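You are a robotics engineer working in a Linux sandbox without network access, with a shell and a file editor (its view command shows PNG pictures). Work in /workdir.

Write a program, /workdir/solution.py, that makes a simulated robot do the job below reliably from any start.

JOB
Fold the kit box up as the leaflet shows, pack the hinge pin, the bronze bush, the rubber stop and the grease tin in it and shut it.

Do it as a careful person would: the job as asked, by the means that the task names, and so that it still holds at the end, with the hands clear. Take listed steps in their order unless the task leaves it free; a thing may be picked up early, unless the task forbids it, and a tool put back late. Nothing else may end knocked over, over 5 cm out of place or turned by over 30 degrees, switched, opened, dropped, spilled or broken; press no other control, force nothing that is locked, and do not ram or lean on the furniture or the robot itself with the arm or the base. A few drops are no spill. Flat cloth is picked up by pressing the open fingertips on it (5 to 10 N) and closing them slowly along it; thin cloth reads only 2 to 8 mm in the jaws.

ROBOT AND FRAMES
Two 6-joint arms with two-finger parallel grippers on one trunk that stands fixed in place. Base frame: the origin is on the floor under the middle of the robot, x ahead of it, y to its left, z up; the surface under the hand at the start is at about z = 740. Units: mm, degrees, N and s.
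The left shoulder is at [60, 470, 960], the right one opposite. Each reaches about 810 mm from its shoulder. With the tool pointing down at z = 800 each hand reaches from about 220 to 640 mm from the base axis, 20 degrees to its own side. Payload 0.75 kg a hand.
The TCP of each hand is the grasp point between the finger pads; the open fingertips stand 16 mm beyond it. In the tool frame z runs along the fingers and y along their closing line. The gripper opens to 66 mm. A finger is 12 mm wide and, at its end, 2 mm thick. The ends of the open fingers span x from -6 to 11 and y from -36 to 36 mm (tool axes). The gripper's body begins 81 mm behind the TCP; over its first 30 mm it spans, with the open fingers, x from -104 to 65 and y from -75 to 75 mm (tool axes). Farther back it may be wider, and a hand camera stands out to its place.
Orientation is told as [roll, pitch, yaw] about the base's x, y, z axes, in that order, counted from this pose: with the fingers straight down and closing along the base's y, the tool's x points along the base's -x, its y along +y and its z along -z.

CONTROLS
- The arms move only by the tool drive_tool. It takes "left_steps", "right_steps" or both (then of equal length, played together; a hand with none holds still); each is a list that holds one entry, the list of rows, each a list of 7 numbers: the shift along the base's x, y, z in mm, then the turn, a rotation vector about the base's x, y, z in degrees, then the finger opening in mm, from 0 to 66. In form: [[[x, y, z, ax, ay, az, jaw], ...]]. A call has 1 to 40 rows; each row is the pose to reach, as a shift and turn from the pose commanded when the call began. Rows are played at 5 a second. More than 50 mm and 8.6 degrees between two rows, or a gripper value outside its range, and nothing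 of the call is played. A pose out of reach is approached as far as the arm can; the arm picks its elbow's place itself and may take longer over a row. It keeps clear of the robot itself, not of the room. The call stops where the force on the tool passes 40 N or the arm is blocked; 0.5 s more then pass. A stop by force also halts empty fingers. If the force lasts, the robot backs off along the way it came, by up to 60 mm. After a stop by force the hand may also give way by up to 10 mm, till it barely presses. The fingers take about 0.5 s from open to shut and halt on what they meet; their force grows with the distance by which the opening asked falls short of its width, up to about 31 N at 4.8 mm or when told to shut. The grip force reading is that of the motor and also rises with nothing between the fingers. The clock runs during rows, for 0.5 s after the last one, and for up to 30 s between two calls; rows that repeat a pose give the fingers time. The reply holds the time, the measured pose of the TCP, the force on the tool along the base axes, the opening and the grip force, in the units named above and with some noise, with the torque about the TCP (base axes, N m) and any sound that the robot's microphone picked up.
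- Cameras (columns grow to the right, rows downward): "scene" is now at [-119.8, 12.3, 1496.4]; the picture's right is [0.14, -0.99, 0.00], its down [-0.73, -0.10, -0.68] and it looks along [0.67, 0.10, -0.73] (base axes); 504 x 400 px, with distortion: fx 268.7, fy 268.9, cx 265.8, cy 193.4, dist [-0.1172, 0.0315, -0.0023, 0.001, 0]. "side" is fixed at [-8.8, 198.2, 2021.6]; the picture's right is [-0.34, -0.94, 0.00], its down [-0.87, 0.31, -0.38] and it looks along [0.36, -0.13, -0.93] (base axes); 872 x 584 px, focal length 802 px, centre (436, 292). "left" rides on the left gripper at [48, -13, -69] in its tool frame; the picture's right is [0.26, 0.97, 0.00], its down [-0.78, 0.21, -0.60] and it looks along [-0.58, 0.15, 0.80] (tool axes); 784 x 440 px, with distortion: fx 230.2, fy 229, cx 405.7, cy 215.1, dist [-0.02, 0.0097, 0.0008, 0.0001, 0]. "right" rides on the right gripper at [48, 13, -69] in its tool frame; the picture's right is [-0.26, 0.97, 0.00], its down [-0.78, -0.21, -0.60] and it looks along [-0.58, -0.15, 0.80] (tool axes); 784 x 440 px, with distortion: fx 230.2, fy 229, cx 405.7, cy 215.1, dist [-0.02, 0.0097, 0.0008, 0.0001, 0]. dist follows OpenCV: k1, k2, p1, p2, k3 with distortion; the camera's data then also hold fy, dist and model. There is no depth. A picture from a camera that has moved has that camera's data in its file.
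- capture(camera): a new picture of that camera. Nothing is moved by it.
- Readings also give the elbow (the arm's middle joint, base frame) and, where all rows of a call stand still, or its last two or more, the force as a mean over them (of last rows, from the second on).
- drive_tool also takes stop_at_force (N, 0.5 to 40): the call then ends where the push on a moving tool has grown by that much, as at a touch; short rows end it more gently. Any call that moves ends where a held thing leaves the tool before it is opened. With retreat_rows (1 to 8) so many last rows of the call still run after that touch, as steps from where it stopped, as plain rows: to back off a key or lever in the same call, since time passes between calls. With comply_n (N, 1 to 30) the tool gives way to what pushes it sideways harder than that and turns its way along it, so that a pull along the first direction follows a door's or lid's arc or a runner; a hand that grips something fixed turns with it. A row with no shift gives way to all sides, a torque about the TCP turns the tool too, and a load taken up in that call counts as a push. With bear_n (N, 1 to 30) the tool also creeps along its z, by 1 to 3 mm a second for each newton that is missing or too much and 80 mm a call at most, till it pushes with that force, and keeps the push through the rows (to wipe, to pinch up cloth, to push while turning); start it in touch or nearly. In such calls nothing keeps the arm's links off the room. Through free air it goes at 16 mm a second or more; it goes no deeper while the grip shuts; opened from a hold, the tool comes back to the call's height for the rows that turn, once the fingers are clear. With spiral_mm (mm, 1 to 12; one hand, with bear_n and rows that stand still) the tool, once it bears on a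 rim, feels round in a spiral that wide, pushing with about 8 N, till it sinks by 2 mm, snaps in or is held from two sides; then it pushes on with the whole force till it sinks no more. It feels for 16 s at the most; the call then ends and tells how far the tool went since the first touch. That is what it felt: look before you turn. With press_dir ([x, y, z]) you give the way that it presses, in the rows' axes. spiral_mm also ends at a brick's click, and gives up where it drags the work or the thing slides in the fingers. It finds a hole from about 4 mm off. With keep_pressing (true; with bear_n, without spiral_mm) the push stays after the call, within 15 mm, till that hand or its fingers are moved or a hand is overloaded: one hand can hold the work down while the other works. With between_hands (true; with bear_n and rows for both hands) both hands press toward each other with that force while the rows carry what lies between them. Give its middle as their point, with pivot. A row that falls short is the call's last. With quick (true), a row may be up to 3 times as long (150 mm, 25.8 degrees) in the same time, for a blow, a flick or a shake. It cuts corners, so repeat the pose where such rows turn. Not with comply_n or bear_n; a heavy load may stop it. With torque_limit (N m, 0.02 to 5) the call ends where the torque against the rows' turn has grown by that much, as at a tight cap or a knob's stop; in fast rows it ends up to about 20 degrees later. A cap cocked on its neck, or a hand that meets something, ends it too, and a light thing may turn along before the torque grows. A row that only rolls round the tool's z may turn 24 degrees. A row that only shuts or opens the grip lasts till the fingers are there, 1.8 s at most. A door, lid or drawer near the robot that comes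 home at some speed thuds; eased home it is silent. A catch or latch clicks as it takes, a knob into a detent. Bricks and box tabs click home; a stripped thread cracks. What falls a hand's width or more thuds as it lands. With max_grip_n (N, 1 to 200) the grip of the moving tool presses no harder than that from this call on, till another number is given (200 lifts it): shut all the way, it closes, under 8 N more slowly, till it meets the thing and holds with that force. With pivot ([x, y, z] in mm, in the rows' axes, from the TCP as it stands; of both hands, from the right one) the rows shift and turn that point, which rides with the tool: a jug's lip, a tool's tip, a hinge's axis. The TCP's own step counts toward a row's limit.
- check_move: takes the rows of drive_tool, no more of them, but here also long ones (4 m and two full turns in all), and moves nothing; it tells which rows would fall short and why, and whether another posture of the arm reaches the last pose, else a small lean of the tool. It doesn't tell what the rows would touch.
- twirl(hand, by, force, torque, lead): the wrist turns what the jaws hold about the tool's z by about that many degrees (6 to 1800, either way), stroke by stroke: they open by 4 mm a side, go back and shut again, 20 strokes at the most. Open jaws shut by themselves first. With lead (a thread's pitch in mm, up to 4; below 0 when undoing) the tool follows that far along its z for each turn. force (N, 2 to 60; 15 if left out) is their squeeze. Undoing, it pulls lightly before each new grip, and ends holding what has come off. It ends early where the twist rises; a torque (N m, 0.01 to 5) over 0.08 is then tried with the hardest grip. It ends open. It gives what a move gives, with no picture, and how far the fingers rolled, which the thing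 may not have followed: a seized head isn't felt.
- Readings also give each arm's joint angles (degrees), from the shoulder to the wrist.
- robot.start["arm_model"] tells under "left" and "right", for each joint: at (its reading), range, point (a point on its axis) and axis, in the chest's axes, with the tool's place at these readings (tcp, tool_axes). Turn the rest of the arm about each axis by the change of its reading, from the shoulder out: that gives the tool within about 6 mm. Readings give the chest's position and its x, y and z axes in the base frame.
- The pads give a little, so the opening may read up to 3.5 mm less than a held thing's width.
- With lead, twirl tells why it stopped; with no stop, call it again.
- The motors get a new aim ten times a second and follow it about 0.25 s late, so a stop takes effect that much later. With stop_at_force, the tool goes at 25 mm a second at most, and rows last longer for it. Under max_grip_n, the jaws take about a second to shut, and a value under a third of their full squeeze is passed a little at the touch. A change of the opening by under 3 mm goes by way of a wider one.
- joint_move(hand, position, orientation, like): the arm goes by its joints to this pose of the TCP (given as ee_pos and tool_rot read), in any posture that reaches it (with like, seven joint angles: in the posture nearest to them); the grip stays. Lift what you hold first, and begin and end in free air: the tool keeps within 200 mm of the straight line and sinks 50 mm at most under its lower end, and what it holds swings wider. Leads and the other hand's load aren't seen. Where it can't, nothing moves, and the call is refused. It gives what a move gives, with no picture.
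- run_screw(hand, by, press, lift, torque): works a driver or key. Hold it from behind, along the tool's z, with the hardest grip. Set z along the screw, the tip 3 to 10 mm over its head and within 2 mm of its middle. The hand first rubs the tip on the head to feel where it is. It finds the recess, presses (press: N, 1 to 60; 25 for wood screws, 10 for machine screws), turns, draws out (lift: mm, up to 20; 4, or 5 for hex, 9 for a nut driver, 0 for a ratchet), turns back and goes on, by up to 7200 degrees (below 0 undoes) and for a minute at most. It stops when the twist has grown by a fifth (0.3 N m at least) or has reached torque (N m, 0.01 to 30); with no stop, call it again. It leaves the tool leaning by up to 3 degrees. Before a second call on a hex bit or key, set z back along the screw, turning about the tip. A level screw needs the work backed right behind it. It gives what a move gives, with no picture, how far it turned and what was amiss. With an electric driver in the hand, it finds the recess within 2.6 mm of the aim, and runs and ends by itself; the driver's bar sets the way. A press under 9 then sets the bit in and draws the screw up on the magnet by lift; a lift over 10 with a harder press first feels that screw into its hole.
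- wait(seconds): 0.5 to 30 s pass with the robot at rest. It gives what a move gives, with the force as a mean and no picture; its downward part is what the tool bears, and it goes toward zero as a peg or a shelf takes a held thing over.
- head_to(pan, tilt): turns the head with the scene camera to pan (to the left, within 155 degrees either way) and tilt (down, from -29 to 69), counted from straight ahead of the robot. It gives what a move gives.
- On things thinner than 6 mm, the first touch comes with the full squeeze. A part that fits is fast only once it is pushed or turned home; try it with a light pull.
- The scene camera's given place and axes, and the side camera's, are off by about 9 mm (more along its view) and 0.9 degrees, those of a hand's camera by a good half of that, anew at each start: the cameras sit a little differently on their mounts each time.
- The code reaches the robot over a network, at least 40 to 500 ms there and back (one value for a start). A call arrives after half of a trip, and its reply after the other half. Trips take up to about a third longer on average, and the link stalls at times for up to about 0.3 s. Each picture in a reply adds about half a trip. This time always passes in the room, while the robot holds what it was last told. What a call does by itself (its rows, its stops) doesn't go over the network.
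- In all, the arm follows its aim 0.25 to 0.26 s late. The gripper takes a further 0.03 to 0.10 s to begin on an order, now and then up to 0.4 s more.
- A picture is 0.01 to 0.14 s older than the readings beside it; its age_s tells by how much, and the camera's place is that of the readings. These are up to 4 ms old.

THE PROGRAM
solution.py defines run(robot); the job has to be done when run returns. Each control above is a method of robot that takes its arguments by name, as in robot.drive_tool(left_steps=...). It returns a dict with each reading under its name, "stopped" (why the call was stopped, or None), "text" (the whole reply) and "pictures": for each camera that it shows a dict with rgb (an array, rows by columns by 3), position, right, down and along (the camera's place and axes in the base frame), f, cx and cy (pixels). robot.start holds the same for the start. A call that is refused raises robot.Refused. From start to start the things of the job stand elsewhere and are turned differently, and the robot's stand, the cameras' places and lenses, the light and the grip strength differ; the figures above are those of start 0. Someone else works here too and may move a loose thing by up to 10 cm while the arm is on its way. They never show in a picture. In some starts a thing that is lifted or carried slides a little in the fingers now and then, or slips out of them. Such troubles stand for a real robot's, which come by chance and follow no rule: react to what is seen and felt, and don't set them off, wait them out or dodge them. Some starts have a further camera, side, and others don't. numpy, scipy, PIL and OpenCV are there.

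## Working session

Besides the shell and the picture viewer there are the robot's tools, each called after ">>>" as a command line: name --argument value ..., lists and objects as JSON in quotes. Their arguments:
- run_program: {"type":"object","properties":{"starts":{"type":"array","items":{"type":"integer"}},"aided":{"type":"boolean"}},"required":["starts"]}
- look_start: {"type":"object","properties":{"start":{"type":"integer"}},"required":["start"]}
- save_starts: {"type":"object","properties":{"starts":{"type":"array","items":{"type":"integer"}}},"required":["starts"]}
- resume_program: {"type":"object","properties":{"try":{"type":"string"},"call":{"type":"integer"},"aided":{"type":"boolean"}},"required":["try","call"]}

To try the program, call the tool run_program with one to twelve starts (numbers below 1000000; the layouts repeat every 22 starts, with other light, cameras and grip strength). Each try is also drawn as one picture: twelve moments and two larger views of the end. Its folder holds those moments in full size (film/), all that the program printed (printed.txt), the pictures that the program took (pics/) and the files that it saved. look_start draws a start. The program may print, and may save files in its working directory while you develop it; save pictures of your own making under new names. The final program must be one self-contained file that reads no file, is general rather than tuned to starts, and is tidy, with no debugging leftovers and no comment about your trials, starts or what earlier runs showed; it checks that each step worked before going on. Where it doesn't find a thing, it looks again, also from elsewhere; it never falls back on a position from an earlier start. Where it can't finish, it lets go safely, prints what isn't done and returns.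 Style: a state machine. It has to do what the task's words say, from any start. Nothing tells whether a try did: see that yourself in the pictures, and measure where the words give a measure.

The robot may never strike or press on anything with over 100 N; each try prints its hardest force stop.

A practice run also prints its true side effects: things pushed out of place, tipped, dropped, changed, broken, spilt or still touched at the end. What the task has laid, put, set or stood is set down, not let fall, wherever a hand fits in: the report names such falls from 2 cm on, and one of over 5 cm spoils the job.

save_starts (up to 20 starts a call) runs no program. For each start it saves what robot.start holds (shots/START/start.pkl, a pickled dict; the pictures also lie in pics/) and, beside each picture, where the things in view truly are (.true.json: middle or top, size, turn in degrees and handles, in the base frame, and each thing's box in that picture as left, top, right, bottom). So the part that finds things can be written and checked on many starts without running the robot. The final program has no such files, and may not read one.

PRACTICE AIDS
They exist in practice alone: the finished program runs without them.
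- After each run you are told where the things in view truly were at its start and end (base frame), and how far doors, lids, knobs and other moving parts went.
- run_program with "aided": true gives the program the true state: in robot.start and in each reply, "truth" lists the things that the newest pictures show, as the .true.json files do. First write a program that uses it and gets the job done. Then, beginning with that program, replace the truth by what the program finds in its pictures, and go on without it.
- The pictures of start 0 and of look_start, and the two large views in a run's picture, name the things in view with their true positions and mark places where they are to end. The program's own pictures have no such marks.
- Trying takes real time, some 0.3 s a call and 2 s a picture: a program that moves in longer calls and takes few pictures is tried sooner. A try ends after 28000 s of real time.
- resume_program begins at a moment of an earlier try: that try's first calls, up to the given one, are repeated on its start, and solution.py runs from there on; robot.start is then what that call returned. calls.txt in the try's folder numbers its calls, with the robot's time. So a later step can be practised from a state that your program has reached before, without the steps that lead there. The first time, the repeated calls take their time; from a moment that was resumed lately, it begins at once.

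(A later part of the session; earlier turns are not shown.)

>>> run_program --starts '[53,23,26,30,36,37,38,39,40,41,42,43]' --aided true

```text
start 53: the program ran to its end; ended at 1414 s after 721 calls; force stops 0; side effects: none; picture: runs/064_start53/film.png
truly, at the start (base frame, mm): kit box middle [332.0, -8.0, 741.0], turned -17.0 degrees; hinge pin middle [269.0, -363.0, 750.0], turned 108.0 degrees; kit box inside top [332.0, -6.0, 743.0], turned -17.0 degrees; bronze bush middle [343.0, -325.0, 750.0], turned 55.0 degrees; rubber stop middle [319.0, 377.0, 750.0], turned -98.0 degrees; grease tin middle [634.0, 183.0, 750.0], turned 59.0 degrees; kit box wall top middle [293.0, -131.0, 741.0], turned to -0.0 degrees (shut 90.0, open 0.0); kit box inner wall middle [285.0, -157.0, 741.0], turned to -0.0 degrees (shut 90.0, open 0.0); kit box front wall middle [302.0, -104.0, 741.0], turned to -0.0 degrees (shut 90.0, open 0.0); kit box back wall middle [362.0, 89.0, 741.0], turned to -0.0 degrees (shut 90.0, open 0.0); kit box right front ear middle [412.0, -140.0, 741.0], turned to -0.0 degrees (shut 90.0, open 0.0); kit box left back ear middle [251.0, 123.0, 741.0], turned to 0.0 degrees (shut 90.0, open 0.0); kit box lid middle [390.0, 181.0, 741.0], turned to 0.0 degrees (shut 90.0, open 0.0); kit box left lid wing middle [290.0, 215.0, 741.0], turned to 0.0 degrees (shut 90.0, open 0.0); kit box left front ear middle [190.0, -71.0, 741.0], turned to -0.0 degrees (shut 90.0, open 0.0); kit box left side middle [221.0, 27.0, 741.0], turned to 0.0 degrees (shut 90.0, open 0.0)
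truly, at the end (base frame, mm): kit box middle [416.0, -47.0, 741.0], turned -4.0 degrees; hinge pin middle [390.0, -78.0, 753.0], turned 177.0 degrees; kit box inside top [416.0, -46.0, 743.0], turned -4.0 degrees; bronze bush middle [465.0, -80.0, 753.0], turned 170.0 degrees; rubber stop middle [385.0, -21.0, 753.0], turned 76.0 degrees; grease tin middle [454.0, -20.0, 753.0], turned -6.0 degrees; kit box wall top middle [412.0, -121.0, 791.0], turned to 80.5 degrees (shut 90.0, open 0.0); kit box front wall middle [411.0, -124.0, 766.0], turned to 89.5 degrees (shut 90.0, open 0.0); kit box inner wall middle [412.0, -117.0, 767.0], turned to 98.5 degrees (shut 90.0, open 0.0); kit box left front ear middle [350.0, -117.0, 765.0], turned to 89.6 degrees (shut 90.0, open 0.0); kit box lid flap middle [412.0, -112.0, 766.0], turned to 85.5 degrees (shut 90.0, open 0.0); kit box right front ear middle [474.0, -125.0, 766.0], turned to 89.6 degrees (shut 90.0, open 0.0); kit box lid middle [417.0, -40.0, 788.0], turned to 94.2 degrees (shut 90.0, open 0.0); kit box left lid wing middle [332.0, -37.0, 769.0], turned to 97.3 degrees (shut 90.0, open 0.0); kit box left side middle [325.0, -42.0, 766.0], turned to 91.1 degrees (shut 90.0, open 0.0); kit box left back ear middle [357.0, 29.0, 765.0], turned to 90.8 degrees (shut 90.0, open 0.0)
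truly, parts that move: kit box wall top turns from 90 (shut) to 0 (open) degrees: -0 at the start, -0 to 97.8 on the way, 80.5 at the end; kit box inner wall turns from 90 (shut) to 0 (open) degrees: -0 at the start, -0.1 to 109.8 on the way, 98.5 at the end; kit box front wall turns from 90 (shut) to 0 (open) degrees: -0 at the start, -0.2 to 90.5 on the way, 89.5 at the end; kit box back wall turns from 90 (shut) to 0 (open) degrees: -0 at the start, -1.2 to 90.8 on the way, 87.6 at the end; kit box right front ear turns from 90 (shut) to 0 (open) degrees: -0 at the start, -42.8 to 155 on the way, 89.6 at the end; kit box left back ear turns from 90 (shut) to 0 (open) degrees: 0 at the start, -71.6 to 166.4 on the way, 90.8 at the end; kit box lid turns from 90 (shut) to 0 (open) degrees: 0 at the start, -2.1 to 94.2 on the way, 94.2 at the end; kit box left lid wing turns from 90 (shut) to 0 (open) degrees: 0 at the start, 0 to 172 on the way, 97.3 at the end
hinge pin packed: the fingers missed the hinge pin

start 23: the program ran to its end; ended at 1405 s after 742 calls; force stops 0; side effects: none; picture: runs/064_start23/film.png
truly, at the start (base frame, mm): kit box middle [339.0, 95.0, 741.0], turned -179.0 degrees; hinge pin middle [336.0, -328.0, 750.0], turned -95.0 degrees; kit box inside top [339.0, 93.0, 743.0], turned -179.0 degrees; bronze bush middle [517.0, -478.0, 750.0], turned -160.0 degrees; rubber stop middle [550.0, 382.0, 750.0], turned 63.0 degrees; grease tin middle [422.0, 355.0, 750.0], turned 14.0 degrees; kit box lid middle [341.0, -102.0, 741.0], turned to 0.0 degrees (shut 90.0, open 0.0); kit box lid flap middle [343.0, -194.0, 741.0], turned to 0.0 degrees (shut 90.0, open 0.0); kit box right lid wing middle [236.0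, -107.0, 741.0], turned to 0.0 degrees (shut 90.0, open 0.0); kit box back wall middle [340.0, -6.0, 741.0], turned to -0.0 degrees (shut 90.0, open 0.0); kit box left lid wing middle [447.0, -104.0, 741.0], turned to 0.0 degrees (shut 90.0, open 0.0); kit box right back ear middle [224.0, -7.0, 741.0], turned to 0.0 degrees (shut 90.0, open 0.0); kit box left back ear middle [456.0, -4.0, 741.0], turned to 0.0 degrees (shut 90.0, open 0.0); kit box front wall middle [337.0, 196.0, 741.0], turned to -0.0 degrees (shut 90.0, open 0.0); kit box wall top middle [337.0, 224.0, 741.0], turned to -0.0 degrees (shut 90.0, open 0.0); kit box inner wall middle [336.0, 252.0, 741.0], turned to 0.0 degrees (shut 90.0, open 0.0)
truly, at the end (base frame, mm): kit box middle [403.0, 60.0, 741.0], turned 179.0 degrees; hinge pin middle [377.0, 34.0, 753.0], turned -2.0 degrees; kit box inside top [403.0, 58.0, 743.0], turned 179.0 degrees; bronze bush middle [454.0, 31.0, 753.0], turned -140.0 degrees; rubber stop middle [372.0, 87.0, 753.0], turned -101.0 degrees; grease tin middle [442.0, 80.0, 753.0], turned -146.0 degrees; kit box wall top middle [405.0, 133.0, 791.0], turned to 79.9 degrees (shut 90.0, open 0.0); kit box front wall middle [405.0, 137.0, 766.0], turned to 89.5 degrees (shut 90.0, open 0.0); kit box inner wall middle [405.0, 130.0, 768.0], turned to 99.1 degrees (shut 90.0, open 0.0); kit box right front ear middle [343.0, 134.0, 766.0], turned to 89.6 degrees (shut 90.0, open 0.0); kit box lid flap middle [405.0, 125.0, 766.0], turned to 85.7 degrees (shut 90.0, open 0.0); kit box left front ear middle [467.0, 132.0, 766.0], turned to 89.6 degrees (shut 90.0, open 0.0); kit box lid middle [403.0, 53.0, 788.0], turned to 94.1 degrees (shut 90.0, open 0.0); kit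 box right lid wing middle [318.0, 57.0, 770.0], turned to 94.8 degrees (shut 90.0, open 0.0); kit box right side middle [312.0, 62.0, 766.0], turned to 90.9 degrees (shut 90.0, open 0.0); kit box left lid wing middle [489.0, 54.0, 770.0], turned to 94.0 degrees (shut 90.0, open 0.0)
truly, parts that move: kit box lid turns from 90 (shut) to 0 (open) degrees: 0 at the start, -2.5 to 94.1 on the way, 94.1 at the end; kit box lid flap turns from 90 (shut) to 0 (open) degrees: 0 at the start, -12 to 107.1 on the way, 85.7 at the end; kit box right lid wing turns from 90 (shut) to 0 (open) degrees: 0 at the start, 0 to 172 on the way, 94.8 at the end; kit box back wall turns from 90 (shut) to 0 (open) degrees: -0 at the start, -0.3 to 90.7 on the way, 87.6 at the end; kit box left lid wing turns from 90 (shut) to 0 (open) degrees: 0 at the start, 0 to 172 on the way, 94 at the end; kit box right back ear turns from 90 (shut) to 0 (open) degrees: 0 at the start, -70.6 to 163.6 on the way, 90.8 at the end; kit box left back ear turns from 90 (shut) to 0 (open) degrees: 0 at the start, -29.2 to 162.4 on the way, 90.4 at the end; kit box front wall turns from 90 (shut) to 0 (open) degrees: -0 at the start, -0.2 to 90.5 on the way, 89.5 at the end

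start 26: the program ran to its end; ended at 1584 s after 775 calls; force stops 0; side effects: none; picture: runs/064_start26/film.png
truly, at the start (base frame, mm): kit box middle [443.0, -93.0, 741.0], turned -153.0 degrees; hinge pin middle [400.0, -342.0, 750.0], turned -64.0 degrees; kit box inside top [444.0, -94.0, 743.0], turned -153.0 degrees; bronze bush middle [333.0, -316.0, 750.0], turned -89.0 degrees; rubber stop middle [407.0, 264.0, 750.0], turned -75.0 degrees; grease tin middle [428.0, 500.0, 750.0], turned -151.0 degrees; kit box right side middle [339.0, -145.0, 741.0], turned to 0.0 degrees (shut 90.0, open 0.0); kit box right back ear middle [384.0, -235.0, 741.0], turned to 0.0 degrees (shut 90.0, open 0.0); kit box right front ear middle [293.0, -53.0, 741.0], turned to -0.0 degrees (shut 90.0, open 0.0); kit box inner wall middle [373.0, 47.0, 741.0], turned to 0.0 degrees (shut 90.0, open 0.0); kit box wall top middle [385.0, 23.0, 741.0], turned to -0.0 degrees (shut 90.0, open 0.0); kit box front wall middle [398.0, -2.0, 741.0], turned to -0.0 degrees (shut 90.0, open 0.0); kit box back wall middle [488.0, -183.0, 741.0], turned to -0.0 degrees (shut 90.0, open 0.0); kit box right lid wing middle [438.0, -319.0, 741.0], turned to 0.0 degrees (shut 90.0, open 0.0); kit box left front ear middle [501.0, 51.0, 741.0], turned to -0.0 degrees (shut 90.0, open 0.0); kit box lid middle [531.0, -269.0, 741.0], turned to 0.0 degrees (shut 90.0, open 0.0)
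truly, at the end (base frame, mm): kit box middle [405.0, 62.0, 741.0], turned -178.0 degrees; hinge pin middle [384.0, 34.0, 753.0], turned 1.0 degrees; kit box inside top [405.0, 60.0, 743.0], turned -178.0 degrees; bronze bush middle [460.0, 31.0, 753.0], turned 72.0 degrees; rubber stop middle [374.0, 87.0, 753.0], turned 82.0 degrees; grease tin middle [443.0, 84.0, 753.0], turned 29.0 degrees; kit box wall top middle [402.0, 136.0, 791.0], turned to 80.0 degrees (shut 90.0, open 0.0); kit box front wall middle [401.0, 139.0, 766.0], turned to 89.5 degrees (shut 90.0, open 0.0); kit box inner wall middle [402.0, 132.0, 768.0], turned to 99.1 degrees (shut 90.0, open 0.0); kit box lid flap middle [402.0, 127.0, 767.0], turned to 85.9 degrees (shut 90.0, open 0.0); kit box left front ear middle [464.0, 138.0, 766.0], turned to 89.6 degrees (shut 90.0, open 0.0); kit box lid middle [405.0, 55.0, 789.0], turned to 93.8 degrees (shut 90.0, open 0.0); kit box right lid wing middle [321.0, 54.0, 770.0], turned to 98.9 degrees (shut 90.0, open 0.0); kit box right side middle [314.0, 58.0, 766.0], turned to 91.2 degrees (shut 90.0, open 0.0); kit box left lid wing middle [489.0, 61.0, 770.0], turned to 97.2 degrees (shut 90.0, open 0.0); kit box left side middle [496.0, 66.0, 766.0], turned to 90.4 degrees (shut 90.0, open 0.0)
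truly, parts that move: kit box right side turns from 90 (shut) to 0 (open) degrees: 0 at the start, 0 to 155.1 on the way, 91.2 at the end; kit box right back ear turns from 90 (shut) to 0 (open) degrees: 0 at the start, -60 to 164.1 on the way, 91.9 at the end; kit box right front ear turns from 90 (shut) to 0 (open) degrees: -0 at the start, -60 to 155.3 on the way, 89.6 at the end; kit box inner wall turns from 90 (shut) to 0 (open) degrees: 0 at the start, 0 to 107.2 on the way, 99.1 at the end; kit box wall top turns from 90 (shut) to 0 (open) degrees: -0 at the start, -0 to 97.9 on the way, 80 at the end; kit box front wall turns from 90 (shut) to 0 (open) degrees: -0 at the start, -0.2 to 90.5 on the way, 89.5 at the end; kit box back wall turns from 90 (shut) to 0 (open) degrees: -0 at the start, -0.8 to 90.8 on the way, 87.7 at the end; kit box right lid wing turns from 90 (shut) to 0 (open) degrees: 0 at the start, 0 to 172 on the way, 98.9 at the end
room made for folding: the fingers missed the rubber stop
grease tin packed: stopped in row 1 (left hand): the held thing left the tool; the commanded pose is now the measured one

start 30: the program ran to its end; ended at 1347 s after 709 calls; force stops 0; side effects: none; picture: runs/064_start30/film.png
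truly, at the start (base frame, mm): kit box middle [477.0, -65.0, 741.0], turned 1.0 degrees; hinge pin middle [432.0, -327.0, 750.0], turned 20.0 degrees; kit box inside top [477.0, -64.0, 743.0], turned 1.0 degrees; bronze bush middle [468.0, -264.0, 750.0], turned -177.0 degrees; rubber stop middle [372.0, 325.0, 750.0], turned 106.0 degrees; grease tin middle [561.0, 347.0, 750.0], turned -137.0 degrees; kit box left front ear middle [362.0, -169.0, 741.0], turned to -0.0 degrees (shut 90.0, open 0.0); kit box wall top middle [478.0, -195.0, 741.0], turned to -0.0 degrees (shut 90.0, open 0.0); kit box inner wall middle [479.0, -222.0, 741.0], turned to 0.0 degrees (shut 90.0, open 0.0); kit box front wall middle [478.0, -167.0, 741.0], turned to -0.0 degrees (shut 90.0, open 0.0); kit box left side middle [361.0, -67.0, 741.0], turned to 0.0 degrees (shut 90.0, open 0.0); kit box left lid wing middle [369.0, 134.0, 741.0], turned to 0.0 degrees (shut 90.0, open 0.0); kit box left back ear middle [360.0, 34.0, 741.0], turned to 0.0 degrees (shut 90.0, open 0.0); kit box lid middle [475.0, 132.0, 741.0], turned to 0.0 degrees (shut 90.0, open 0.0); kit box right front ear middle [594.0, -167.0, 741.0], turned to -0.0 degrees (shut 90.0, open 0.0); kit box lid flap middle [474.0, 223.0, 741.0], turned to 0.0 degrees (shut 90.0, open 0.0)
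truly, at the end (base frame, mm): kit box middle [420.0, -50.0, 741.0], turned -2.0 degrees; hinge pin middle [396.0, -70.0, 753.0], turned -2.0 degrees; kit box inside top [420.0, -49.0, 743.0], turned -2.0 degrees; bronze bush middle [469.0, -82.0, 753.0], turned 62.0 degrees; rubber stop middle [390.0, -23.0, 753.0], turned -102.0 degrees; grease tin middle [459.0, -25.0, 753.0], turned -158.0 degrees; kit box wall top middle [417.0, -124.0, 791.0], turned to 80.0 degrees (shut 90.0, open 0.0); kit box front wall middle [417.0, -127.0, 766.0], turned to 89.5 degrees (shut 90.0, open 0.0); kit box inner wall middle [417.0, -120.0, 768.0], turned to 99.0 degrees (shut 90.0, open 0.0); kit box left front ear middle [356.0, -121.0, 765.0], turned to 89.6 degrees (shut 90.0, open 0.0); kit box lid flap middle [418.0, -115.0, 765.0], turned to 85.4 degrees (shut 90.0, open 0.0); kit box right front ear middle [480.0, -126.0, 766.0], turned to 89.6 degrees (shut 90.0, open 0.0); kit box lid middle [420.0, -43.0, 788.0], turned to 94.4 degrees (shut 90.0, open 0.0); kit box left side middle [329.0, -47.0, 766.0], turned to 91.4 degrees (shut 90.0, open 0.0); kit box left lid wing middle [334.0, -43.0, 769.0], turned to 93.5 degrees (shut 90.0, open 0.0); kit box back wall middle [423.0, 27.0, 766.0], turned to 87.6 degrees (shut 90.0, open 0.0)
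truly, parts that move: kit box left front ear turns from 90 (shut) to 0 (open) degrees: -0 at the start, -75.2 to 155.5 on the way, 89.6 at the end; kit box wall top turns from 90 (shut) to 0 (open) degrees: -0 at the start, -0 to 97.4 on the way, 80 at the end; kit box inner wall turns from 90 (shut) to 0 (open) degrees: 0 at the start, 0 to 109.6 on the way, 99 at the end; kit box front wall turns from 90 (shut) to 0 (open) degrees: -0 at the start, -0.2 to 90.5 on the way, 89.5 at the end; kit box left side turns from 90 (shut) to 0 (open) degrees: 0 at the start, 0 to 159.8 on the way, 91.4 at the end; kit box left lid wing turns from 90 (shut) to 0 (open) degrees: 0 at the start, 0 to 172 on the way, 93.5 at the end; kit box left back ear turns from 90 (shut) to 0 (open) degrees: 0 at the start, -75.1 to 164.6 on the way, 90.4 at the end; kit box lid turns from 90 (shut) to 0 (open) degrees: 0 at the start, -2 to 94.4 on the way, 94.4 at the end

start 36: the program ran to its end; ended at 1459 s after 708 calls; force stops 0; side effects: none; picture: runs/064_start36/film.png
truly, at the start (base frame, mm): kit box middle [472.0, -21.0, 741.0], turned 18.0 degrees; hinge pin middle [554.0, -426.0, 750.0], turned 171.0 degrees; kit box inside top [472.0, -20.0, 743.0], turned 18.0 degrees; bronze bush middle [596.0, -300.0, 750.0], turned -120.0 degrees; rubber stop middle [516.0, 381.0, 750.0], turned 170.0 degrees; grease tin middle [666.0, 254.0, 750.0], turned 144.0 degrees; kit box lid middle [411.0, 166.0, 741.0], turned to 0.0 degrees (shut 90.0, open 0.0); kit box lid flap middle [382.0, 253.0, 741.0], turned to 0.0 degrees (shut 90.0, open 0.0); kit box left lid wing middle [309.0, 136.0, 741.0], turned to 0.0 degrees (shut 90.0, open 0.0); kit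 box back wall middle [441.0, 75.0, 741.0], turned to -0.0 degrees (shut 90.0, open 0.0); kit box right lid wing middle [510.0, 202.0, 741.0], turned to 0.0 degrees (shut 90.0, open 0.0); kit box left front ear middle [394.0, -155.0, 741.0], turned to -0.0 degrees (shut 90.0, open 0.0); kit box left side middle [362.0, -58.0, 741.0], turned to 0.0 degrees (shut 90.0, open 0.0); kit box left back ear middle [331.0, 38.0, 741.0], turned to 0.0 degrees (shut 90.0, open 0.0); kit box right back ear middle [551.0, 111.0, 741.0], turned to 0.0 degrees (shut 90.0, open 0.0); kit box front wall middle [504.0, -117.0, 741.0], turned to -0.0 degrees (shut 90.0, open 0.0)
truly, at the end (base frame, mm): kit box middle [402.0, -61.0, 741.0], turned -1.0 degrees; hinge pin middle [375.0, -95.0, 753.0], turned 179.0 degrees; kit box inside top [402.0, -59.0, 743.0], turned -1.0 degrees; bronze bush middle [452.0, -97.0, 753.0], turned 156.0 degrees; rubber stop middle [372.0, -41.0, 753.0], turned 78.0 degrees; grease tin middle [442.0, -32.0, 753.0], turned 84.0 degrees; kit box wall top middle [401.0, -134.0, 791.0], turned to 80.0 degrees (shut 90.0, open 0.0); kit box front wall middle [401.0, -138.0, 766.0], turned to 89.5 degrees (shut 90.0, open 0.0); kit box inner wall middle [401.0, -131.0, 768.0], turned to 99.0 degrees (shut 90.0, open 0.0); kit box left front ear middle [339.0, -133.0, 765.0], turned to 89.6 degrees (shut 90.0, open 0.0); kit box lid flap middle [401.0, -126.0, 766.0], turned to 85.5 degrees (shut 90.0, open 0.0); kit box right front ear middle [463.0, -135.0, 766.0], turned to 89.6 degrees (shut 90.0, open 0.0); kit box lid middle [402.0, -54.0, 788.0], turned to 94.2 degrees (shut 90.0, open 0.0); kit box left lid wing middle [317.0, -55.0, 770.0], turned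 to 95.0 degrees (shut 90.0, open 0.0); kit box left side middle [311.0, -60.0, 766.0], turned to 91.4 degrees (shut 90.0, open 0.0); kit box right lid wing middle [488.0, -58.0, 770.0], turned to 94.0 degrees (shut 90.0, open 0.0)
truly, parts that move: kit box lid turns from 90 (shut) to 0 (open) degrees: 0 at the start, -1.9 to 94.2 on the way, 94.2 at the end; kit box lid flap turns from 90 (shut) to 0 (open) degrees: 0 at the start, -14.3 to 106.5 on the way, 85.5 at the end; kit box left lid wing turns from 90 (shut) to 0 (open) degrees: 0 at the start, 0 to 172 on the way, 95 at the end; kit box back wall turns from 90 (shut) to 0 (open) degrees: -0 at the start, -0 to 90.8 on the way, 87.6 at the end; kit box right lid wing turns from 90 (shut) to 0 (open) degrees: 0 at the start, 0 to 172 on the way, 94 at the end; kit box left front ear turns from 90 (shut) to 0 (open) degrees: -0 at the start, -76 to 157 on the way, 89.6 at the end; kit box left side turns from 90 (shut) to 0 (open) degrees: 0 at the start, 0 to 160 on the way, 91.4 at the end; kit box left back ear turns from 90 (shut) to 0 (open) degrees: 0 at the start, -75.9 to 166.7 on the way, 89.9 at the end

start 37: the program ran to its end; ended at 1499 s after 734 calls; force stops 0; side effects: none; picture: runs/064_start37/film.png
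truly, at the start (base frame, mm): kit box middle [444.0, -2.0, 741.0], turned 7.0 degrees; hinge pin middle [511.0, -447.0, 750.0], turned 6.0 degrees; kit box inside top [443.0, 0.0, 743.0], turned 7.0 degrees; bronze bush middle [581.0, -298.0, 750.0], turned -167.0 degrees; rubber stop middle [392.0, 365.0, 750.0], turned -19.0 degrees; grease tin middle [634.0, 233.0, 750.0], turned -178.0 degrees; kit box left front ear middle [341.0, -117.0, 741.0], turned to -0.0 degrees (shut 90.0, open 0.0); kit box left back ear middle [316.0, 85.0, 741.0], turned to 0.0 degrees (shut 90.0, open 0.0); kit box left side middle [328.0, -15.0, 741.0], turned to 0.0 degrees (shut 90.0, open 0.0); kit box front wall middle [456.0, -102.0, 741.0], turned to -0.0 degrees (shut 90.0, open 0.0); kit box wall top middle [459.0, -130.0, 741.0], turned to -0.0 degrees (shut 90.0, open 0.0); kit box back wall middle [432.0, 99.0, 741.0], turned to -0.0 degrees (shut 90.0, open 0.0); kit box left lid wing middle [315.0, 185.0, 741.0], turned to 0.0 degrees (shut 90.0, open 0.0); kit box inner wall middle [462.0, -157.0, 741.0], turned to -0.0 degrees (shut 90.0, open 0.0); kit box lid middle [420.0, 194.0, 741.0], turned to 0.0 degrees (shut 90.0, open 0.0); kit box lid flap middle [409.0, 285.0, 741.0], turned to 0.0 degrees (shut 90.0, open 0.0)
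truly, at the end (base frame, mm): kit box middle [403.0, -43.0, 741.0], turned 0.0 degrees; hinge pin middle [378.0, -75.0, 753.0], turned 180.0 degrees; kit box inside top [403.0, -42.0, 743.0], turned 0.0 degrees; bronze bush middle [451.0, -74.0, 753.0], turned 112.0 degrees; rubber stop middle [370.0, -12.0, 753.0], turned 80.0 degrees; grease tin middle [441.0, -15.0, 753.0], turned 122.0 degrees; kit box wall top middle [403.0, -117.0, 791.0], turned to 80.3 degrees (shut 90.0, open 0.0); kit box front wall middle [403.0, -120.0, 766.0], turned to 89.5 degrees (shut 90.0, open 0.0); kit box inner wall middle [403.0, -113.0, 768.0], turned to 98.8 degrees (shut 90.0, open 0.0); kit box left front ear middle [341.0, -117.0, 765.0], turned to 89.6 degrees (shut 90.0, open 0.0); kit box lid flap middle [403.0, -109.0, 766.0], turned to 85.6 degrees (shut 90.0, open 0.0); kit box right front ear middle [465.0, -117.0, 766.0], turned to 89.6 degrees (shut 90.0, open 0.0); kit box lid middle [403.0, -36.0, 788.0], turned to 94.1 degrees (shut 90.0, open 0.0); kit box left lid wing middle [317.0, -39.0, 770.0], turned to 95.1 degrees (shut 90.0, open 0.0); kit box left side middle [312.0, -43.0, 766.0], turned to 91.4 degrees (shut 90.0, open 0.0); kit box back wall middle [403.0, 34.0, 766.0], turned to 87.6 degrees (shut 90.0, open 0.0)
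truly, parts that move: kit box left front ear turns from 90 (shut) to 0 (open) degrees: -0 at the start, -76.1 to 157.2 on the way, 89.6 at the end; kit box left back ear turns from 90 (shut) to 0 (open) degrees: 0 at the start, -76.1 to 164.8 on the way, 90.1 at the end; kit box left side turns from 90 (shut) to 0 (open) degrees: 0 at the start, 0 to 160.1 on the way, 91.4 at the end; kit box front wall turns from 90 (shut) to 0 (open) degrees: -0 at the start, -0.2 to 90.5 on the way, 89.5 at the end; kit box wall top turns from 90 (shut) to 0 (open) degrees: -0 at the start, -0 to 97.6 on the way, 80.3 at the end; kit box back wall turns from 90 (shut) to 0 (open) degrees: -0 at the start, -0.8 to 90.7 on the way, 87.6 at the end; kit box left lid wing turns from 90 (shut) to 0 (open) degrees: 0 at the start, 0 to 172 on the way, 95.1 at the end; kit box inner wall turns from 90 (shut) to 0 (open) degrees: -0 at the start, -0.1 to 108.3 on the way, 98.8 at the end

start 38: the program ran to its end; ended at 1596 s after 731 calls; force stops 0; side effects: none; picture: runs/064_start38/film.png
truly, at the start (base frame, mm): kit box middle [433.0, 60.0, 741.0], turned 33.0 degrees; hinge pin middle [381.0, -380.0, 750.0], turned -134.0 degrees; kit box inside top [432.0, 62.0, 743.0], turned 33.0 degrees; bronze bush middle [405.0, -274.0, 750.0], turned -77.0 degrees; rubber stop middle [564.0, 366.0, 750.0], turned -166.0 degrees; grease tin middle [372.0, 421.0, 750.0], turned 127.0 degrees; kit box right lid wing middle [415.0, 286.0, 741.0], turned to 0.0 degrees (shut 90.0, open 0.0); kit box right back ear middle [477.0, 207.0, 741.0], turned to 0.0 degrees (shut 90.0, open 0.0); kit box lid middle [327.0, 226.0, 741.0], turned to -0.0 degrees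 (shut 90.0, open 0.0); kit box back wall middle [379.0, 145.0, 741.0], turned to -0.0 degrees (shut 90.0, open 0.0); kit box lid flap middle [278.0, 304.0, 741.0], turned to 0.0 degrees (shut 90.0, open 0.0); kit box left front ear middle [390.0, -89.0, 741.0], turned to -0.0 degrees (shut 90.0, open 0.0); kit box right side middle [531.0, 123.0, 741.0], turned to 0.0 degrees (shut 90.0, open 0.0); kit box left lid wing middle [236.0, 172.0, 741.0], turned to 0.0 degrees (shut 90.0, open 0.0); kit box left side middle [335.0, -2.0, 741.0], turned to 0.0 degrees (shut 90.0, open 0.0); kit box left back ear middle [281.0, 83.0, 741.0], turned to 0.0 degrees (shut 90.0, open 0.0)
truly, at the end (base frame, mm): kit box middle [393.0, -62.0, 741.0], turned 2.0 degrees; hinge pin middle [370.0, -83.0, 753.0], turned 1.0 degrees; bronze bush middle [443.0, -87.0, 753.0], turned -72.0 degrees; rubber stop middle [359.0, -37.0, 753.0], turned 80.0 degrees; grease tin middle [427.0, -36.0, 753.0], turned -52.0 degrees; kit box wall top middle [395.0, -135.0, 791.0], turned to 81.0 degrees (shut 90.0, open 0.0); kit box front wall middle [395.0, -138.0, 766.0], turned to 89.5 degrees (shut 90.0, open 0.0); kit box inner wall middle [395.0, -131.0, 767.0], turned to 98.1 degrees (shut 90.0, open 0.0); kit box lid flap middle [395.0, -127.0, 768.0], turned to 86.5 degrees (shut 90.0, open 0.0); kit box left front ear middle [334.0, -137.0, 765.0], turned to 89.6 degrees (shut 90.0, open 0.0); kit box right front ear middle [458.0, -133.0, 766.0], turned to 89.6 degrees (shut 90.0, open 0.0); kit box lid middle [393.0, -55.0, 789.0], turned to 93.3 degrees (shut 90.0, open 0.0); kit box left lid wing middle [309.0, -60.0, 771.0], turned to 97.3 degrees (shut 90.0, open 0.0); kit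 box left side middle [302.0, -64.0, 766.0], turned to 91.2 degrees (shut 90.0, open 0.0); kit box right lid wing middle [477.0, -55.0, 771.0], turned to 98.0 degrees (shut 90.0, open 0.0); kit box right side middle [485.0, -59.0, 766.0], turned to 89.3 degrees (shut 90.0, open 0.0)
truly, parts that move: kit box right lid wing turns from 90 (shut) to 0 (open) degrees: 0 at the start, -0.2 to 172 on the way, 98 at the end; kit box right back ear turns from 90 (shut) to 0 (open) degrees: 0 at the start, -26.6 to 162.4 on the way, 91.5 at the end; kit box lid turns from 90 (shut) to 0 (open) degrees: -0 at the start, -2.4 to 93.3 on the way, 93.3 at the end; kit box back wall turns from 90 (shut) to 0 (open) degrees: -0 at the start, -1.1 to 90.8 on the way, 87.7 at the end; kit box lid flap turns from 90 (shut) to 0 (open) degrees: 0 at the start, -14.3 to 108.7 on the way, 86.5 at the end; kit box left front ear turns from 90 (shut) to 0 (open) degrees: -0 at the start, -65 to 154.6 on the way, 89.6 at the end; kit box right side turns from 90 (shut) to 0 (open) degrees: 0 at the start, 0 to 145.7 on the way, 89.3 at the end; kit box left lid wing turns from 90 (shut) to 0 (open) degrees: 0 at the start, 0 to 172 on the way, 97.3 at the end

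start 39: the program ran to its end; ended at 1320 s after 693 calls; force stops 0; side effects: none; picture: runs/064_start39/film.png
truly, at the start (base frame, mm): kit box middle [422.0, -96.0, 741.0], turned -11.0 degrees; hinge pin middle [602.0, -361.0, 750.0], turned -100.0 degrees; kit box inside top [422.0, -95.0, 743.0], turned -11.0 degrees; bronze bush middle [276.0, -284.0, 750.0], turned -59.0 degrees; rubber stop middle [245.0, 283.0, 750.0], turned -42.0 degrees; grease tin middle [366.0, 317.0, 750.0], turned 29.0 degrees; kit box front wall middle [403.0, -196.0, 741.0], turned to -0.0 degrees (shut 90.0, open 0.0); kit box wall top middle [397.0, -223.0, 741.0], turned to -0.0 degrees (shut 90.0, open 0.0); kit box inner wall middle [392.0, -250.0, 741.0], turned to -0.0 degrees (shut 90.0, open 0.0); kit box left front ear middle [289.0, -175.0, 741.0], turned to -0.0 degrees (shut 90.0, open 0.0); kit box left side middle [308.0, -74.0, 741.0], turned to 0.0 degrees (shut 90.0, open 0.0); kit box right front ear middle [516.0, -219.0, 741.0], turned to -0.0 degrees (shut 90.0, open 0.0); kit box right side middle [536.0, -119.0, 741.0], turned to 0.0 degrees (shut 90.0, open 0.0); kit box back wall middle [441.0, 3.0, 741.0], turned to -0.0 degrees (shut 90.0, open 0.0); kit box left back ear middle [328.0, 25.0, 741.0], turned to 0.0 degrees (shut 90.0, open 0.0); kit box left lid wing middle [357.0, 120.0, 741.0], turned to 0.0 degrees (shut 90.0, open 0.0)
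truly, at the end (base frame, mm): kit box middle [402.0, -55.0, 741.0], turned 1.0 degrees; hinge pin middle [378.0, -90.0, 753.0], turned -179.0 degrees; kit box inside top [402.0, -54.0, 743.0], turned 1.0 degrees; bronze bush middle [451.0, -83.0, 753.0], turned 36.0 degrees; rubber stop middle [373.0, -29.0, 753.0], turned 51.0 degrees; kit box wall top middle [404.0, -129.0, 791.0], turned to 80.6 degrees (shut 90.0, open 0.0); kit box front wall middle [404.0, -132.0, 766.0], turned to 89.5 degrees (shut 90.0, open 0.0); kit box inner wall middle [404.0, -125.0, 767.0], turned to 98.4 degrees (shut 90.0, open 0.0); kit box left front ear middle [342.0, -130.0, 766.0], turned to 89.6 degrees (shut 90.0, open 0.0); kit box lid flap middle [404.0, -121.0, 767.0], turned to 86.2 degrees (shut 90.0, open 0.0); kit box lid middle [402.0, -49.0, 789.0], turned to 93.6 degrees (shut 90.0, open 0.0); kit box left lid wing middle [317.0, -53.0, 770.0], turned to 95.4 degrees (shut 90.0, open 0.0); kit box left side middle [311.0, -57.0, 766.0], turned to 90.5 degrees (shut 90.0, open 0.0); kit box right lid wing middle [488.0, -49.0, 770.0], turned to 95.6 degrees (shut 90.0, open 0.0); kit box right side middle [494.0, -53.0, 766.0], turned to 89.5 degrees (shut 90.0, open 0.0); kit box back wall middle [401.0, 22.0, 766.0], turned to 87.9 degrees (shut 90.0, open 0.0)
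truly, parts that move: kit box front wall turns from 90 (shut) to 0 (open) degrees: -0 at the start, -0.2 to 90.5 on the way, 89.5 at the end; kit box wall top turns from 90 (shut) to 0 (open) degrees: -0 at the start, -0 to 97.6 on the way, 80.6 at the end; kit box inner wall turns from 90 (shut) to 0 (open) degrees: -0 at the start, -0.1 to 105.7 on the way, 98.4 at the end; kit box left front ear turns from 90 (shut) to 0 (open) degrees: -0 at the start, -70.5 to 156.9 on the way, 89.6 at the end; kit box left side turns from 90 (shut) to 0 (open) degrees: 0 at the start, 0 to 158.3 on the way, 90.5 at the end; kit box right front ear turns from 90 (shut) to 0 (open) degrees: -0 at the start, -34.5 to 154.6 on the way, 89.6 at the end; kit box right side turns from 90 (shut) to 0 (open) degrees: 0 at the start, 0 to 148.3 on the way, 89.5 at the end; kit box back wall turns from 90 (shut) to 0 (open) degrees: -0 at the start, -0.7 to 90.7 on the way, 87.9 at the end

start 40: the program ran to its end; ended at 1347 s after 690 calls; force stops 0; side effects: none; picture: runs/064_start40/film.png
truly, at the start (base frame, mm): kit box middle [461.0, -161.0, 741.0], turned -11.0 degrees; hinge pin middle [489.0, -408.0, 750.0], turned 77.0 degrees; kit box inside top [461.0, -160.0, 743.0], turned -11.0 degrees; bronze bush middle [355.0, -462.0, 750.0], turned -87.0 degrees; rubber stop middle [401.0, 284.0, 750.0], turned 104.0 degrees; grease tin middle [587.0, 324.0, 750.0], turned 159.0 degrees; kit box inner wall middle [431.0, -315.0, 741.0], turned to -0.0 degrees (shut 90.0, open 0.0); kit box wall top middle [436.0, -288.0, 741.0], turned to -0.0 degrees (shut 90.0, open 0.0); kit box front wall middle [442.0, -261.0, 741.0], turned to -0.0 degrees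 (shut 90.0, open 0.0); kit box left front ear middle [327.0, -240.0, 741.0], turned to -0.0 degrees (shut 90.0, open 0.0); kit box right front ear middle [555.0, -284.0, 741.0], turned to -0.0 degrees (shut 90.0, open 0.0); kit box left side middle [347.0, -139.0, 741.0], turned to 0.0 degrees (shut 90.0, open 0.0); kit box left lid wing middle [395.0, 55.0, 741.0], turned to 0.0 degrees (shut 90.0, open 0.0); kit box right side middle [575.0, -183.0, 741.0], turned to 0.0 degrees (shut 90.0, open 0.0); kit box left back ear middle [366.0, -41.0, 741.0], turned to 0.0 degrees (shut 90.0, open 0.0); kit box back wall middle [480.0, -62.0, 741.0], turned to -0.0 degrees (shut 90.0, open 0.0)
truly, at the end (base frame, mm): kit box middle [407.0, -71.0, 741.0], turned -2.0 degrees; hinge pin middle [378.0, -104.0, 753.0], turned 177.0 degrees; bronze bush middle [456.0, -104.0, 753.0], turned 52.0 degrees; rubber stop middle [377.0, -48.0, 753.0], turned 78.0 degrees; grease tin middle [448.0, -48.0, 753.0], turned 58.0 degrees; kit box wall top middle [404.0, -145.0, 791.0], turned to 80.0 degrees (shut 90.0, open 0.0); kit box front wall middle [404.0, -148.0, 766.0], turned to 89.5 degrees (shut 90.0, open 0.0); kit box inner wall middle [404.0, -141.0, 768.0], turned to 99.0 degrees (shut 90.0, open 0.0); kit box lid flap middle [404.0, -137.0, 767.0], turned to 85.8 degrees (shut 90.0, open 0.0); kit box left front ear middle [342.0, -142.0, 765.0], turned to 89.6 degrees (shut 90.0, open 0.0); kit box right front ear middle [466.0, -147.0, 766.0], turned to 89.6 degrees (shut 90.0, open 0.0); kit box lid middle [407.0, -64.0, 789.0], turned to 93.9 degrees (shut 90.0, open 0.0); kit box left lid wing middle [322.0, -63.0, 770.0], turned to 96.2 degrees (shut 90.0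, open 0.0); kit box left side middle [316.0, -67.0, 766.0], turned to 91.4 degrees (shut 90.0, open 0.0); kit box right lid wing middle [493.0, -71.0, 770.0], turned to 94.8 degrees (shut 90.0, open 0.0); kit box right side middle [499.0, -75.0, 766.0], turned to 89.5 degrees (shut 90.0, open 0.0)
truly, parts that move: kit box inner wall turns from 90 (shut) to 0 (open) degrees: -0 at the start, -0 to 104.2 on the way, 99 at the end; kit box wall top turns from 90 (shut) to 0 (open) degrees: -0 at the start, -0 to 97.2 on the way, 80 at the end; kit box front wall turns from 90 (shut) to 0 (open) degrees: -0 at the start, -0.2 to 90.5 on the way, 89.5 at the end; kit box left front ear turns from 90 (shut) to 0 (open) degrees: -0 at the start, -72.2 to 155.8 on the way, 89.6 at the end; kit box right front ear turns from 90 (shut) to 0 (open) degrees: -0 at the start, -44.5 to 153.7 on the way, 89.6 at the end; kit box left side turns from 90 (shut) to 0 (open) degrees: 0 at the start, 0 to 158.8 on the way, 91.4 at the end; kit box left lid wing turns from 90 (shut) to 0 (open) degrees: 0 at the start, 0 to 172 on the way, 96.2 at the end; kit box right side turns from 90 (shut) to 0 (open) degrees: 0 at the start, 0 to 150.9 on the way, 89.5 at the end

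start 41: the program ran to its end; ended at 1280 s after 679 calls; force stops 0; side effects: none; picture: runs/064_start41/film.png
truly, at the start (base frame, mm): kit box middle [421.0, -23.0, 741.0], turned 19.0 degrees; hinge pin middle [378.0, -327.0, 750.0], turned 41.0 degrees; kit box inside top [421.0, -21.0, 743.0], turned 19.0 degrees; bronze bush middle [553.0, -295.0, 750.0], turned -148.0 degrees; rubber stop middle [337.0, 354.0, 750.0], turned 42.0 degrees; grease tin middle [583.0, 248.0, 750.0], turned -33.0 degrees; kit box lid middle [356.0, 163.0, 741.0], turned to 0.0 degrees (shut 90.0, open 0.0); kit box right lid wing middle [454.0, 201.0, 741.0], turned to 0.0 degrees (shut 90.0, open 0.0); kit box lid flap middle [325.0, 250.0, 741.0], turned to 0.0 degrees (shut 90.0, open 0.0); kit box back wall middle [388.0, 73.0, 741.0], turned to -0.0 degrees (shut 90.0, open 0.0); kit box right back ear middle [497.0, 111.0, 741.0], turned to 0.0 degrees (shut 90.0, open 0.0); kit box left lid wing middle [255.0, 131.0, 741.0], turned to 0.0 degrees (shut 90.0, open 0.0); kit box left front ear middle [346.0, -158.0, 741.0], turned to -0.0 degrees (shut 90.0, open 0.0); kit box left back ear middle [278.0, 34.0, 741.0], turned to 0.0 degrees (shut 90.0, open 0.0); kit box wall top middle [464.0, -145.0, 741.0], turned to -0.0 degrees (shut 90.0, open 0.0); kit box inner wall middle [473.0, -170.0, 741.0], turned to 0.0 degrees (shut 90.0, open 0.0)
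truly, at the end (base frame, mm): kit box middle [426.0, -69.0, 741.0], turned 1.0 degrees; hinge pin middle [398.0, -106.0, 753.0], turned 179.0 degrees; kit box inside top [426.0, -68.0, 743.0], turned 1.0 degrees; bronze bush middle [475.0, -101.0, 753.0], turned -175.0 degrees; rubber stop middle [395.0, -46.0, 753.0], turned 140.0 degrees; grease tin middle [466.0, -46.0, 753.0], turned -73.0 degrees; kit box wall top middle [427.0, -143.0, 791.0], turned to 79.9 degrees (shut 90.0, open 0.0); kit box left front ear middle [365.0, -143.0, 765.0], turned to 89.6 degrees (shut 90.0, open 0.0); kit box front wall middle [427.0, -146.0, 766.0], turned to 89.5 degrees (shut 90.0, open 0.0); kit box inner wall middle [427.0, -139.0, 768.0], turned to 99.1 degrees (shut 90.0, open 0.0); kit box lid flap middle [427.0, -135.0, 766.0], turned to 85.7 degrees (shut 90.0, open 0.0); kit box right front ear middle [489.0, -142.0, 766.0], turned to 89.6 degrees (shut 90.0, open 0.0); kit box lid middle [426.0, -62.0, 788.0], turned to 94.0 degrees (shut 90.0, open 0.0); kit box left lid wing middle [341.0, -66.0, 770.0], turned to 96.7 degrees (shut 90.0, open 0.0); kit box left side middle [335.0, -70.0, 766.0], turned to 91.4 degrees (shut 90.0, open 0.0); kit box right lid wing middle [510.0, -64.0, 770.0], turned to 97.7 degrees (shut 90.0, open 0.0)
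truly, parts that move: kit box lid turns from 90 (shut) to 0 (open) degrees: 0 at the start, -5.9 to 94 on the way, 94 at the end; kit box right lid wing turns from 90 (shut) to 0 (open) degrees: 0 at the start, -0.2 to 172 on the way, 97.7 at the end; kit box lid flap turns from 90 (shut) to 0 (open) degrees: 0 at the start, -14.1 to 108.9 on the way, 85.7 at the end; kit box back wall turns from 90 (shut) to 0 (open) degrees: -0 at the start, -0.6 to 90.8 on the way, 87.6 at the end; kit box right back ear turns from 90 (shut) to 0 (open) degrees: 0 at the start, -34.7 to 163.2 on the way, 90 at the end; kit box left lid wing turns from 90 (shut) to 0 (open) degrees: 0 at the start, 0 to 172 on the way, 96.7 at the end; kit box left front ear turns from 90 (shut) to 0 (open) degrees: -0 at the start, -73.8 to 155.7 on the way, 89.6 at the end; kit box left back ear turns from 90 (shut) to 0 (open) degrees: 0 at the start, -73.8 to 165.8 on the way, 90.9 at the end

start 42: the program ran to its end; ended at 1423 s after 687 calls; force stops 0; side effects: none; picture: runs/064_start42/film.png
truly, at the start (base frame, mm): kit box middle [443.0, -7.0, 741.0], turned 16.0 degrees; hinge pin middle [480.0, -330.0, 750.0], turned 53.0 degrees; kit box inside top [442.0, -5.0, 743.0], turned 16.0 degrees; bronze bush middle [382.0, -311.0, 750.0], turned 24.0 degrees; rubber stop middle [565.0, 316.0, 750.0], turned 19.0 degrees; grease tin middle [488.0, 349.0, 750.0], turned 110.0 degrees; kit box left lid wing middle [285.0, 156.0, 741.0], turned to 0.0 degrees (shut 90.0, open 0.0); kit box left back ear middle [303.0, 57.0, 741.0], turned to 0.0 degrees (shut 90.0, open 0.0); kit box back wall middle [414.0, 90.0, 741.0], turned to -0.0 degrees (shut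 90.0, open 0.0); kit box lid middle [387.0, 182.0, 741.0], turned to -0.0 degrees (shut 90.0, open 0.0); kit box left side middle [331.0, -40.0, 741.0], turned to 0.0 degrees (shut 90.0, open 0.0); kit box lid flap middle [362.0, 270.0, 741.0], turned to 0.0 degrees (shut 90.0, open 0.0); kit box right lid wing middle [488.0, 215.0, 741.0], turned to 0.0 degrees (shut 90.0, open 0.0); kit box right back ear middle [526.0, 123.0, 741.0], turned to 0.0 degrees (shut 90.0, open 0.0); kit box left front ear middle [361.0, -138.0, 741.0], turned to -0.0 degrees (shut 90.0, open 0.0); kit box right side middle [554.0, 26.0, 741.0], turned to 0.0 degrees (shut 90.0, open 0.0)
truly, at the end (base frame, mm): kit box middle [411.0, -62.0, 741.0], turned -5.0 degrees; hinge pin middle [380.0, -85.0, 753.0], turned -9.0 degrees; kit box inside top [411.0, -61.0, 743.0], turned -5.0 degrees; rubber stop middle [377.0, -33.0, 753.0], turned -105.0 degrees; grease tin middle [450.0, -41.0, 753.0], turned -174.0 degrees; kit box wall top middle [405.0, -135.0, 791.0], turned to 80.2 degrees (shut 90.0, open 0.0); kit box front wall middle [405.0, -139.0, 766.0], turned to 89.5 degrees (shut 90.0, open 0.0); kit box inner wall middle [405.0, -132.0, 768.0], turned to 98.8 degrees (shut 90.0, open 0.0); kit box lid flap middle [406.0, -127.0, 766.0], turned to 85.5 degrees (shut 90.0, open 0.0); kit box left front ear middle [343.0, -130.0, 765.0], turned to 89.6 degrees (shut 90.0, open 0.0); kit box right front ear middle [467.0, -141.0, 766.0], turned to 89.6 degrees (shut 90.0, open 0.0); kit box lid middle [412.0, -55.0, 788.0], turned to 94.3 degrees (shut 90.0, open 0.0); kit box left lid wing middle [326.0, -51.0, 769.0], turned to 95.4 degrees (shut 90.0, open 0.0); kit box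 left side middle [320.0, -55.0, 766.0], turned to 91.4 degrees (shut 90.0, open 0.0); kit box right lid wing middle [496.0, -65.0, 769.0], turned to 96.5 degrees (shut 90.0, open 0.0); kit box right side middle [502.0, -70.0, 766.0], turned to 89.6 degrees (shut 90.0, open 0.0)
truly, parts that move: kit box left lid wing turns from 90 (shut) to 0 (open) degrees: 0 at the start, 0 to 172 on the way, 95.4 at the end; kit box left back ear turns from 90 (shut) to 0 (open) degrees: 0 at the start, -74.1 to 167.1 on the way, 90.9 at the end; kit box back wall turns from 90 (shut) to 0 (open) degrees: -0 at the start, -1.2 to 90.8 on the way, 87.6 at the end; kit box lid turns from 90 (shut) to 0 (open) degrees: -0 at the start, -2 to 94.3 on the way, 94.3 at the end; kit box left side turns from 90 (shut) to 0 (open) degrees: 0 at the start, 0 to 159.5 on the way, 91.4 at the end; kit box lid flap turns from 90 (shut) to 0 (open) degrees: 0 at the start, -13.4 to 108.5 on the way, 85.5 at the end; kit box right lid wing turns from 90 (shut) to 0 (open) degrees: 0 at the start, 0 to 172 on the way, 96.5 at the end; kit box right back ear turns from 90 (shut) to 0 (open) degrees: 0 at the start, -33.2 to 162.5 on the way, 89.7 at the end
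far side loosened: a pose was out of reach

start 43: the program ran to its end; ended at 1290 s after 684 calls; force stops 0; side effects: none; picture: runs/064_start43/film.png
truly, at the start (base frame, mm): kit box middle [458.0, -141.0, 741.0], turned -2.0 degrees; hinge pin middle [474.0, -462.0, 750.0], turned -102.0 degrees; kit box inside top [458.0, -140.0, 743.0], turned -2.0 degrees; bronze bush middle [336.0, -355.0, 750.0], turned -35.0 degrees; rubber stop middle [322.0, 239.0, 750.0], turned 115.0 degrees; grease tin middle [585.0, 230.0, 750.0], turned -144.0 degrees; kit box left lid wing middle [358.0, 62.0, 741.0], turned to 0.0 degrees (shut 90.0, open 0.0); kit box left front ear middle [339.0, -240.0, 741.0], turned to -0.0 degrees (shut 90.0, open 0.0); kit box left back ear middle [345.0, -37.0, 741.0], turned to 0.0 degrees (shut 90.0, open 0.0); kit box front wall middle [455.0, -243.0, 741.0], turned to -0.0 degrees (shut 90.0, open 0.0); kit box wall top middle [454.0, -271.0, 741.0], turned to -0.0 degrees (shut 90.0, open 0.0); kit box lid middle [464.0, 56.0, 741.0], turned to 0.0 degrees (shut 90.0, open 0.0); kit box inner wall middle [453.0, -298.0, 741.0], turned to -0.0 degrees (shut 90.0, open 0.0); kit box left side middle [342.0, -138.0, 741.0], turned to 0.0 degrees (shut 90.0, open 0.0); kit box lid flap middle [466.0, 147.0, 741.0], turned to 0.0 degrees (shut 90.0, open 0.0); kit box back wall middle [461.0, -40.0, 741.0], turned to -0.0 degrees (shut 90.0, open 0.0)
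truly, at the end (base frame, mm): kit box middle [419.0, -59.0, 741.0], turned -4.0 degrees; hinge pin middle [387.0, -80.0, 753.0], turned -4.0 degrees; kit box inside top [419.0, -57.0, 743.0], turned -4.0 degrees; bronze bush middle [464.0, -93.0, 753.0], turned 81.0 degrees; rubber stop middle [389.0, -34.0, 753.0], turned 76.0 degrees; grease tin middle [460.0, -37.0, 753.0], turned -87.0 degrees; kit box wall top middle [414.0, -132.0, 791.0], turned to 80.3 degrees (shut 90.0, open 0.0); kit box front wall middle [414.0, -136.0, 766.0], turned to 89.5 degrees (shut 90.0, open 0.0); kit box inner wall middle [414.0, -129.0, 768.0], turned to 98.8 degrees (shut 90.0, open 0.0); kit box left front ear middle [352.0, -128.0, 765.0], turned to 89.6 degrees (shut 90.0, open 0.0); kit box lid flap middle [414.0, -124.0, 766.0], turned to 85.4 degrees (shut 90.0, open 0.0); kit box right front ear middle [476.0, -137.0, 766.0], turned to 89.6 degrees (shut 90.0, open 0.0); kit box lid middle [420.0, -52.0, 788.0], turned to 94.3 degrees (shut 90.0, open 0.0); kit box left lid wing middle [334.0, -49.0, 769.0], turned to 94.8 degrees (shut 90.0, open 0.0); kit box left side middle [328.0, -53.0, 766.0], turned to 91.4 degrees (shut 90.0, open 0.0); kit box right lid wing middle [504.0, -60.0, 769.0], turned to 96.2 degrees (shut 90.0, open 0.0)
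truly, parts that move: kit box left lid wing turns from 90 (shut) to 0 (open) degrees: 0 at the start, 0 to 172 on the way, 94.8 at the end; kit box left front ear turns from 90 (shut) to 0 (open) degrees: -0 at the start, -75 to 158.4 on the way, 89.6 at the end; kit box left back ear turns from 90 (shut) to 0 (open) degrees: 0 at the start, -74.9 to 165.8 on the way, 91.3 at the end; kit box front wall turns from 90 (shut) to 0 (open) degrees: -0 at the start, -0.2 to 90.5 on the way, 89.5 at the end; kit box wall top turns from 90 (shut) to 0 (open) degrees: -0 at the start, -0 to 97.7 on the way, 80.3 at the end; kit box lid turns from 90 (shut) to 0 (open) degrees: 0 at the start, -2.1 to 94.3 on the way, 94.3 at the end; kit box inner wall turns from 90 (shut) to 0 (open) degrees: -0 at the start, -0 to 109.2 on the way, 98.8 at the end; kit box left side turns from 90 (shut) to 0 (open) degrees: 0 at the start, 0 to 159.7 on the way, 91.4 at the end
```

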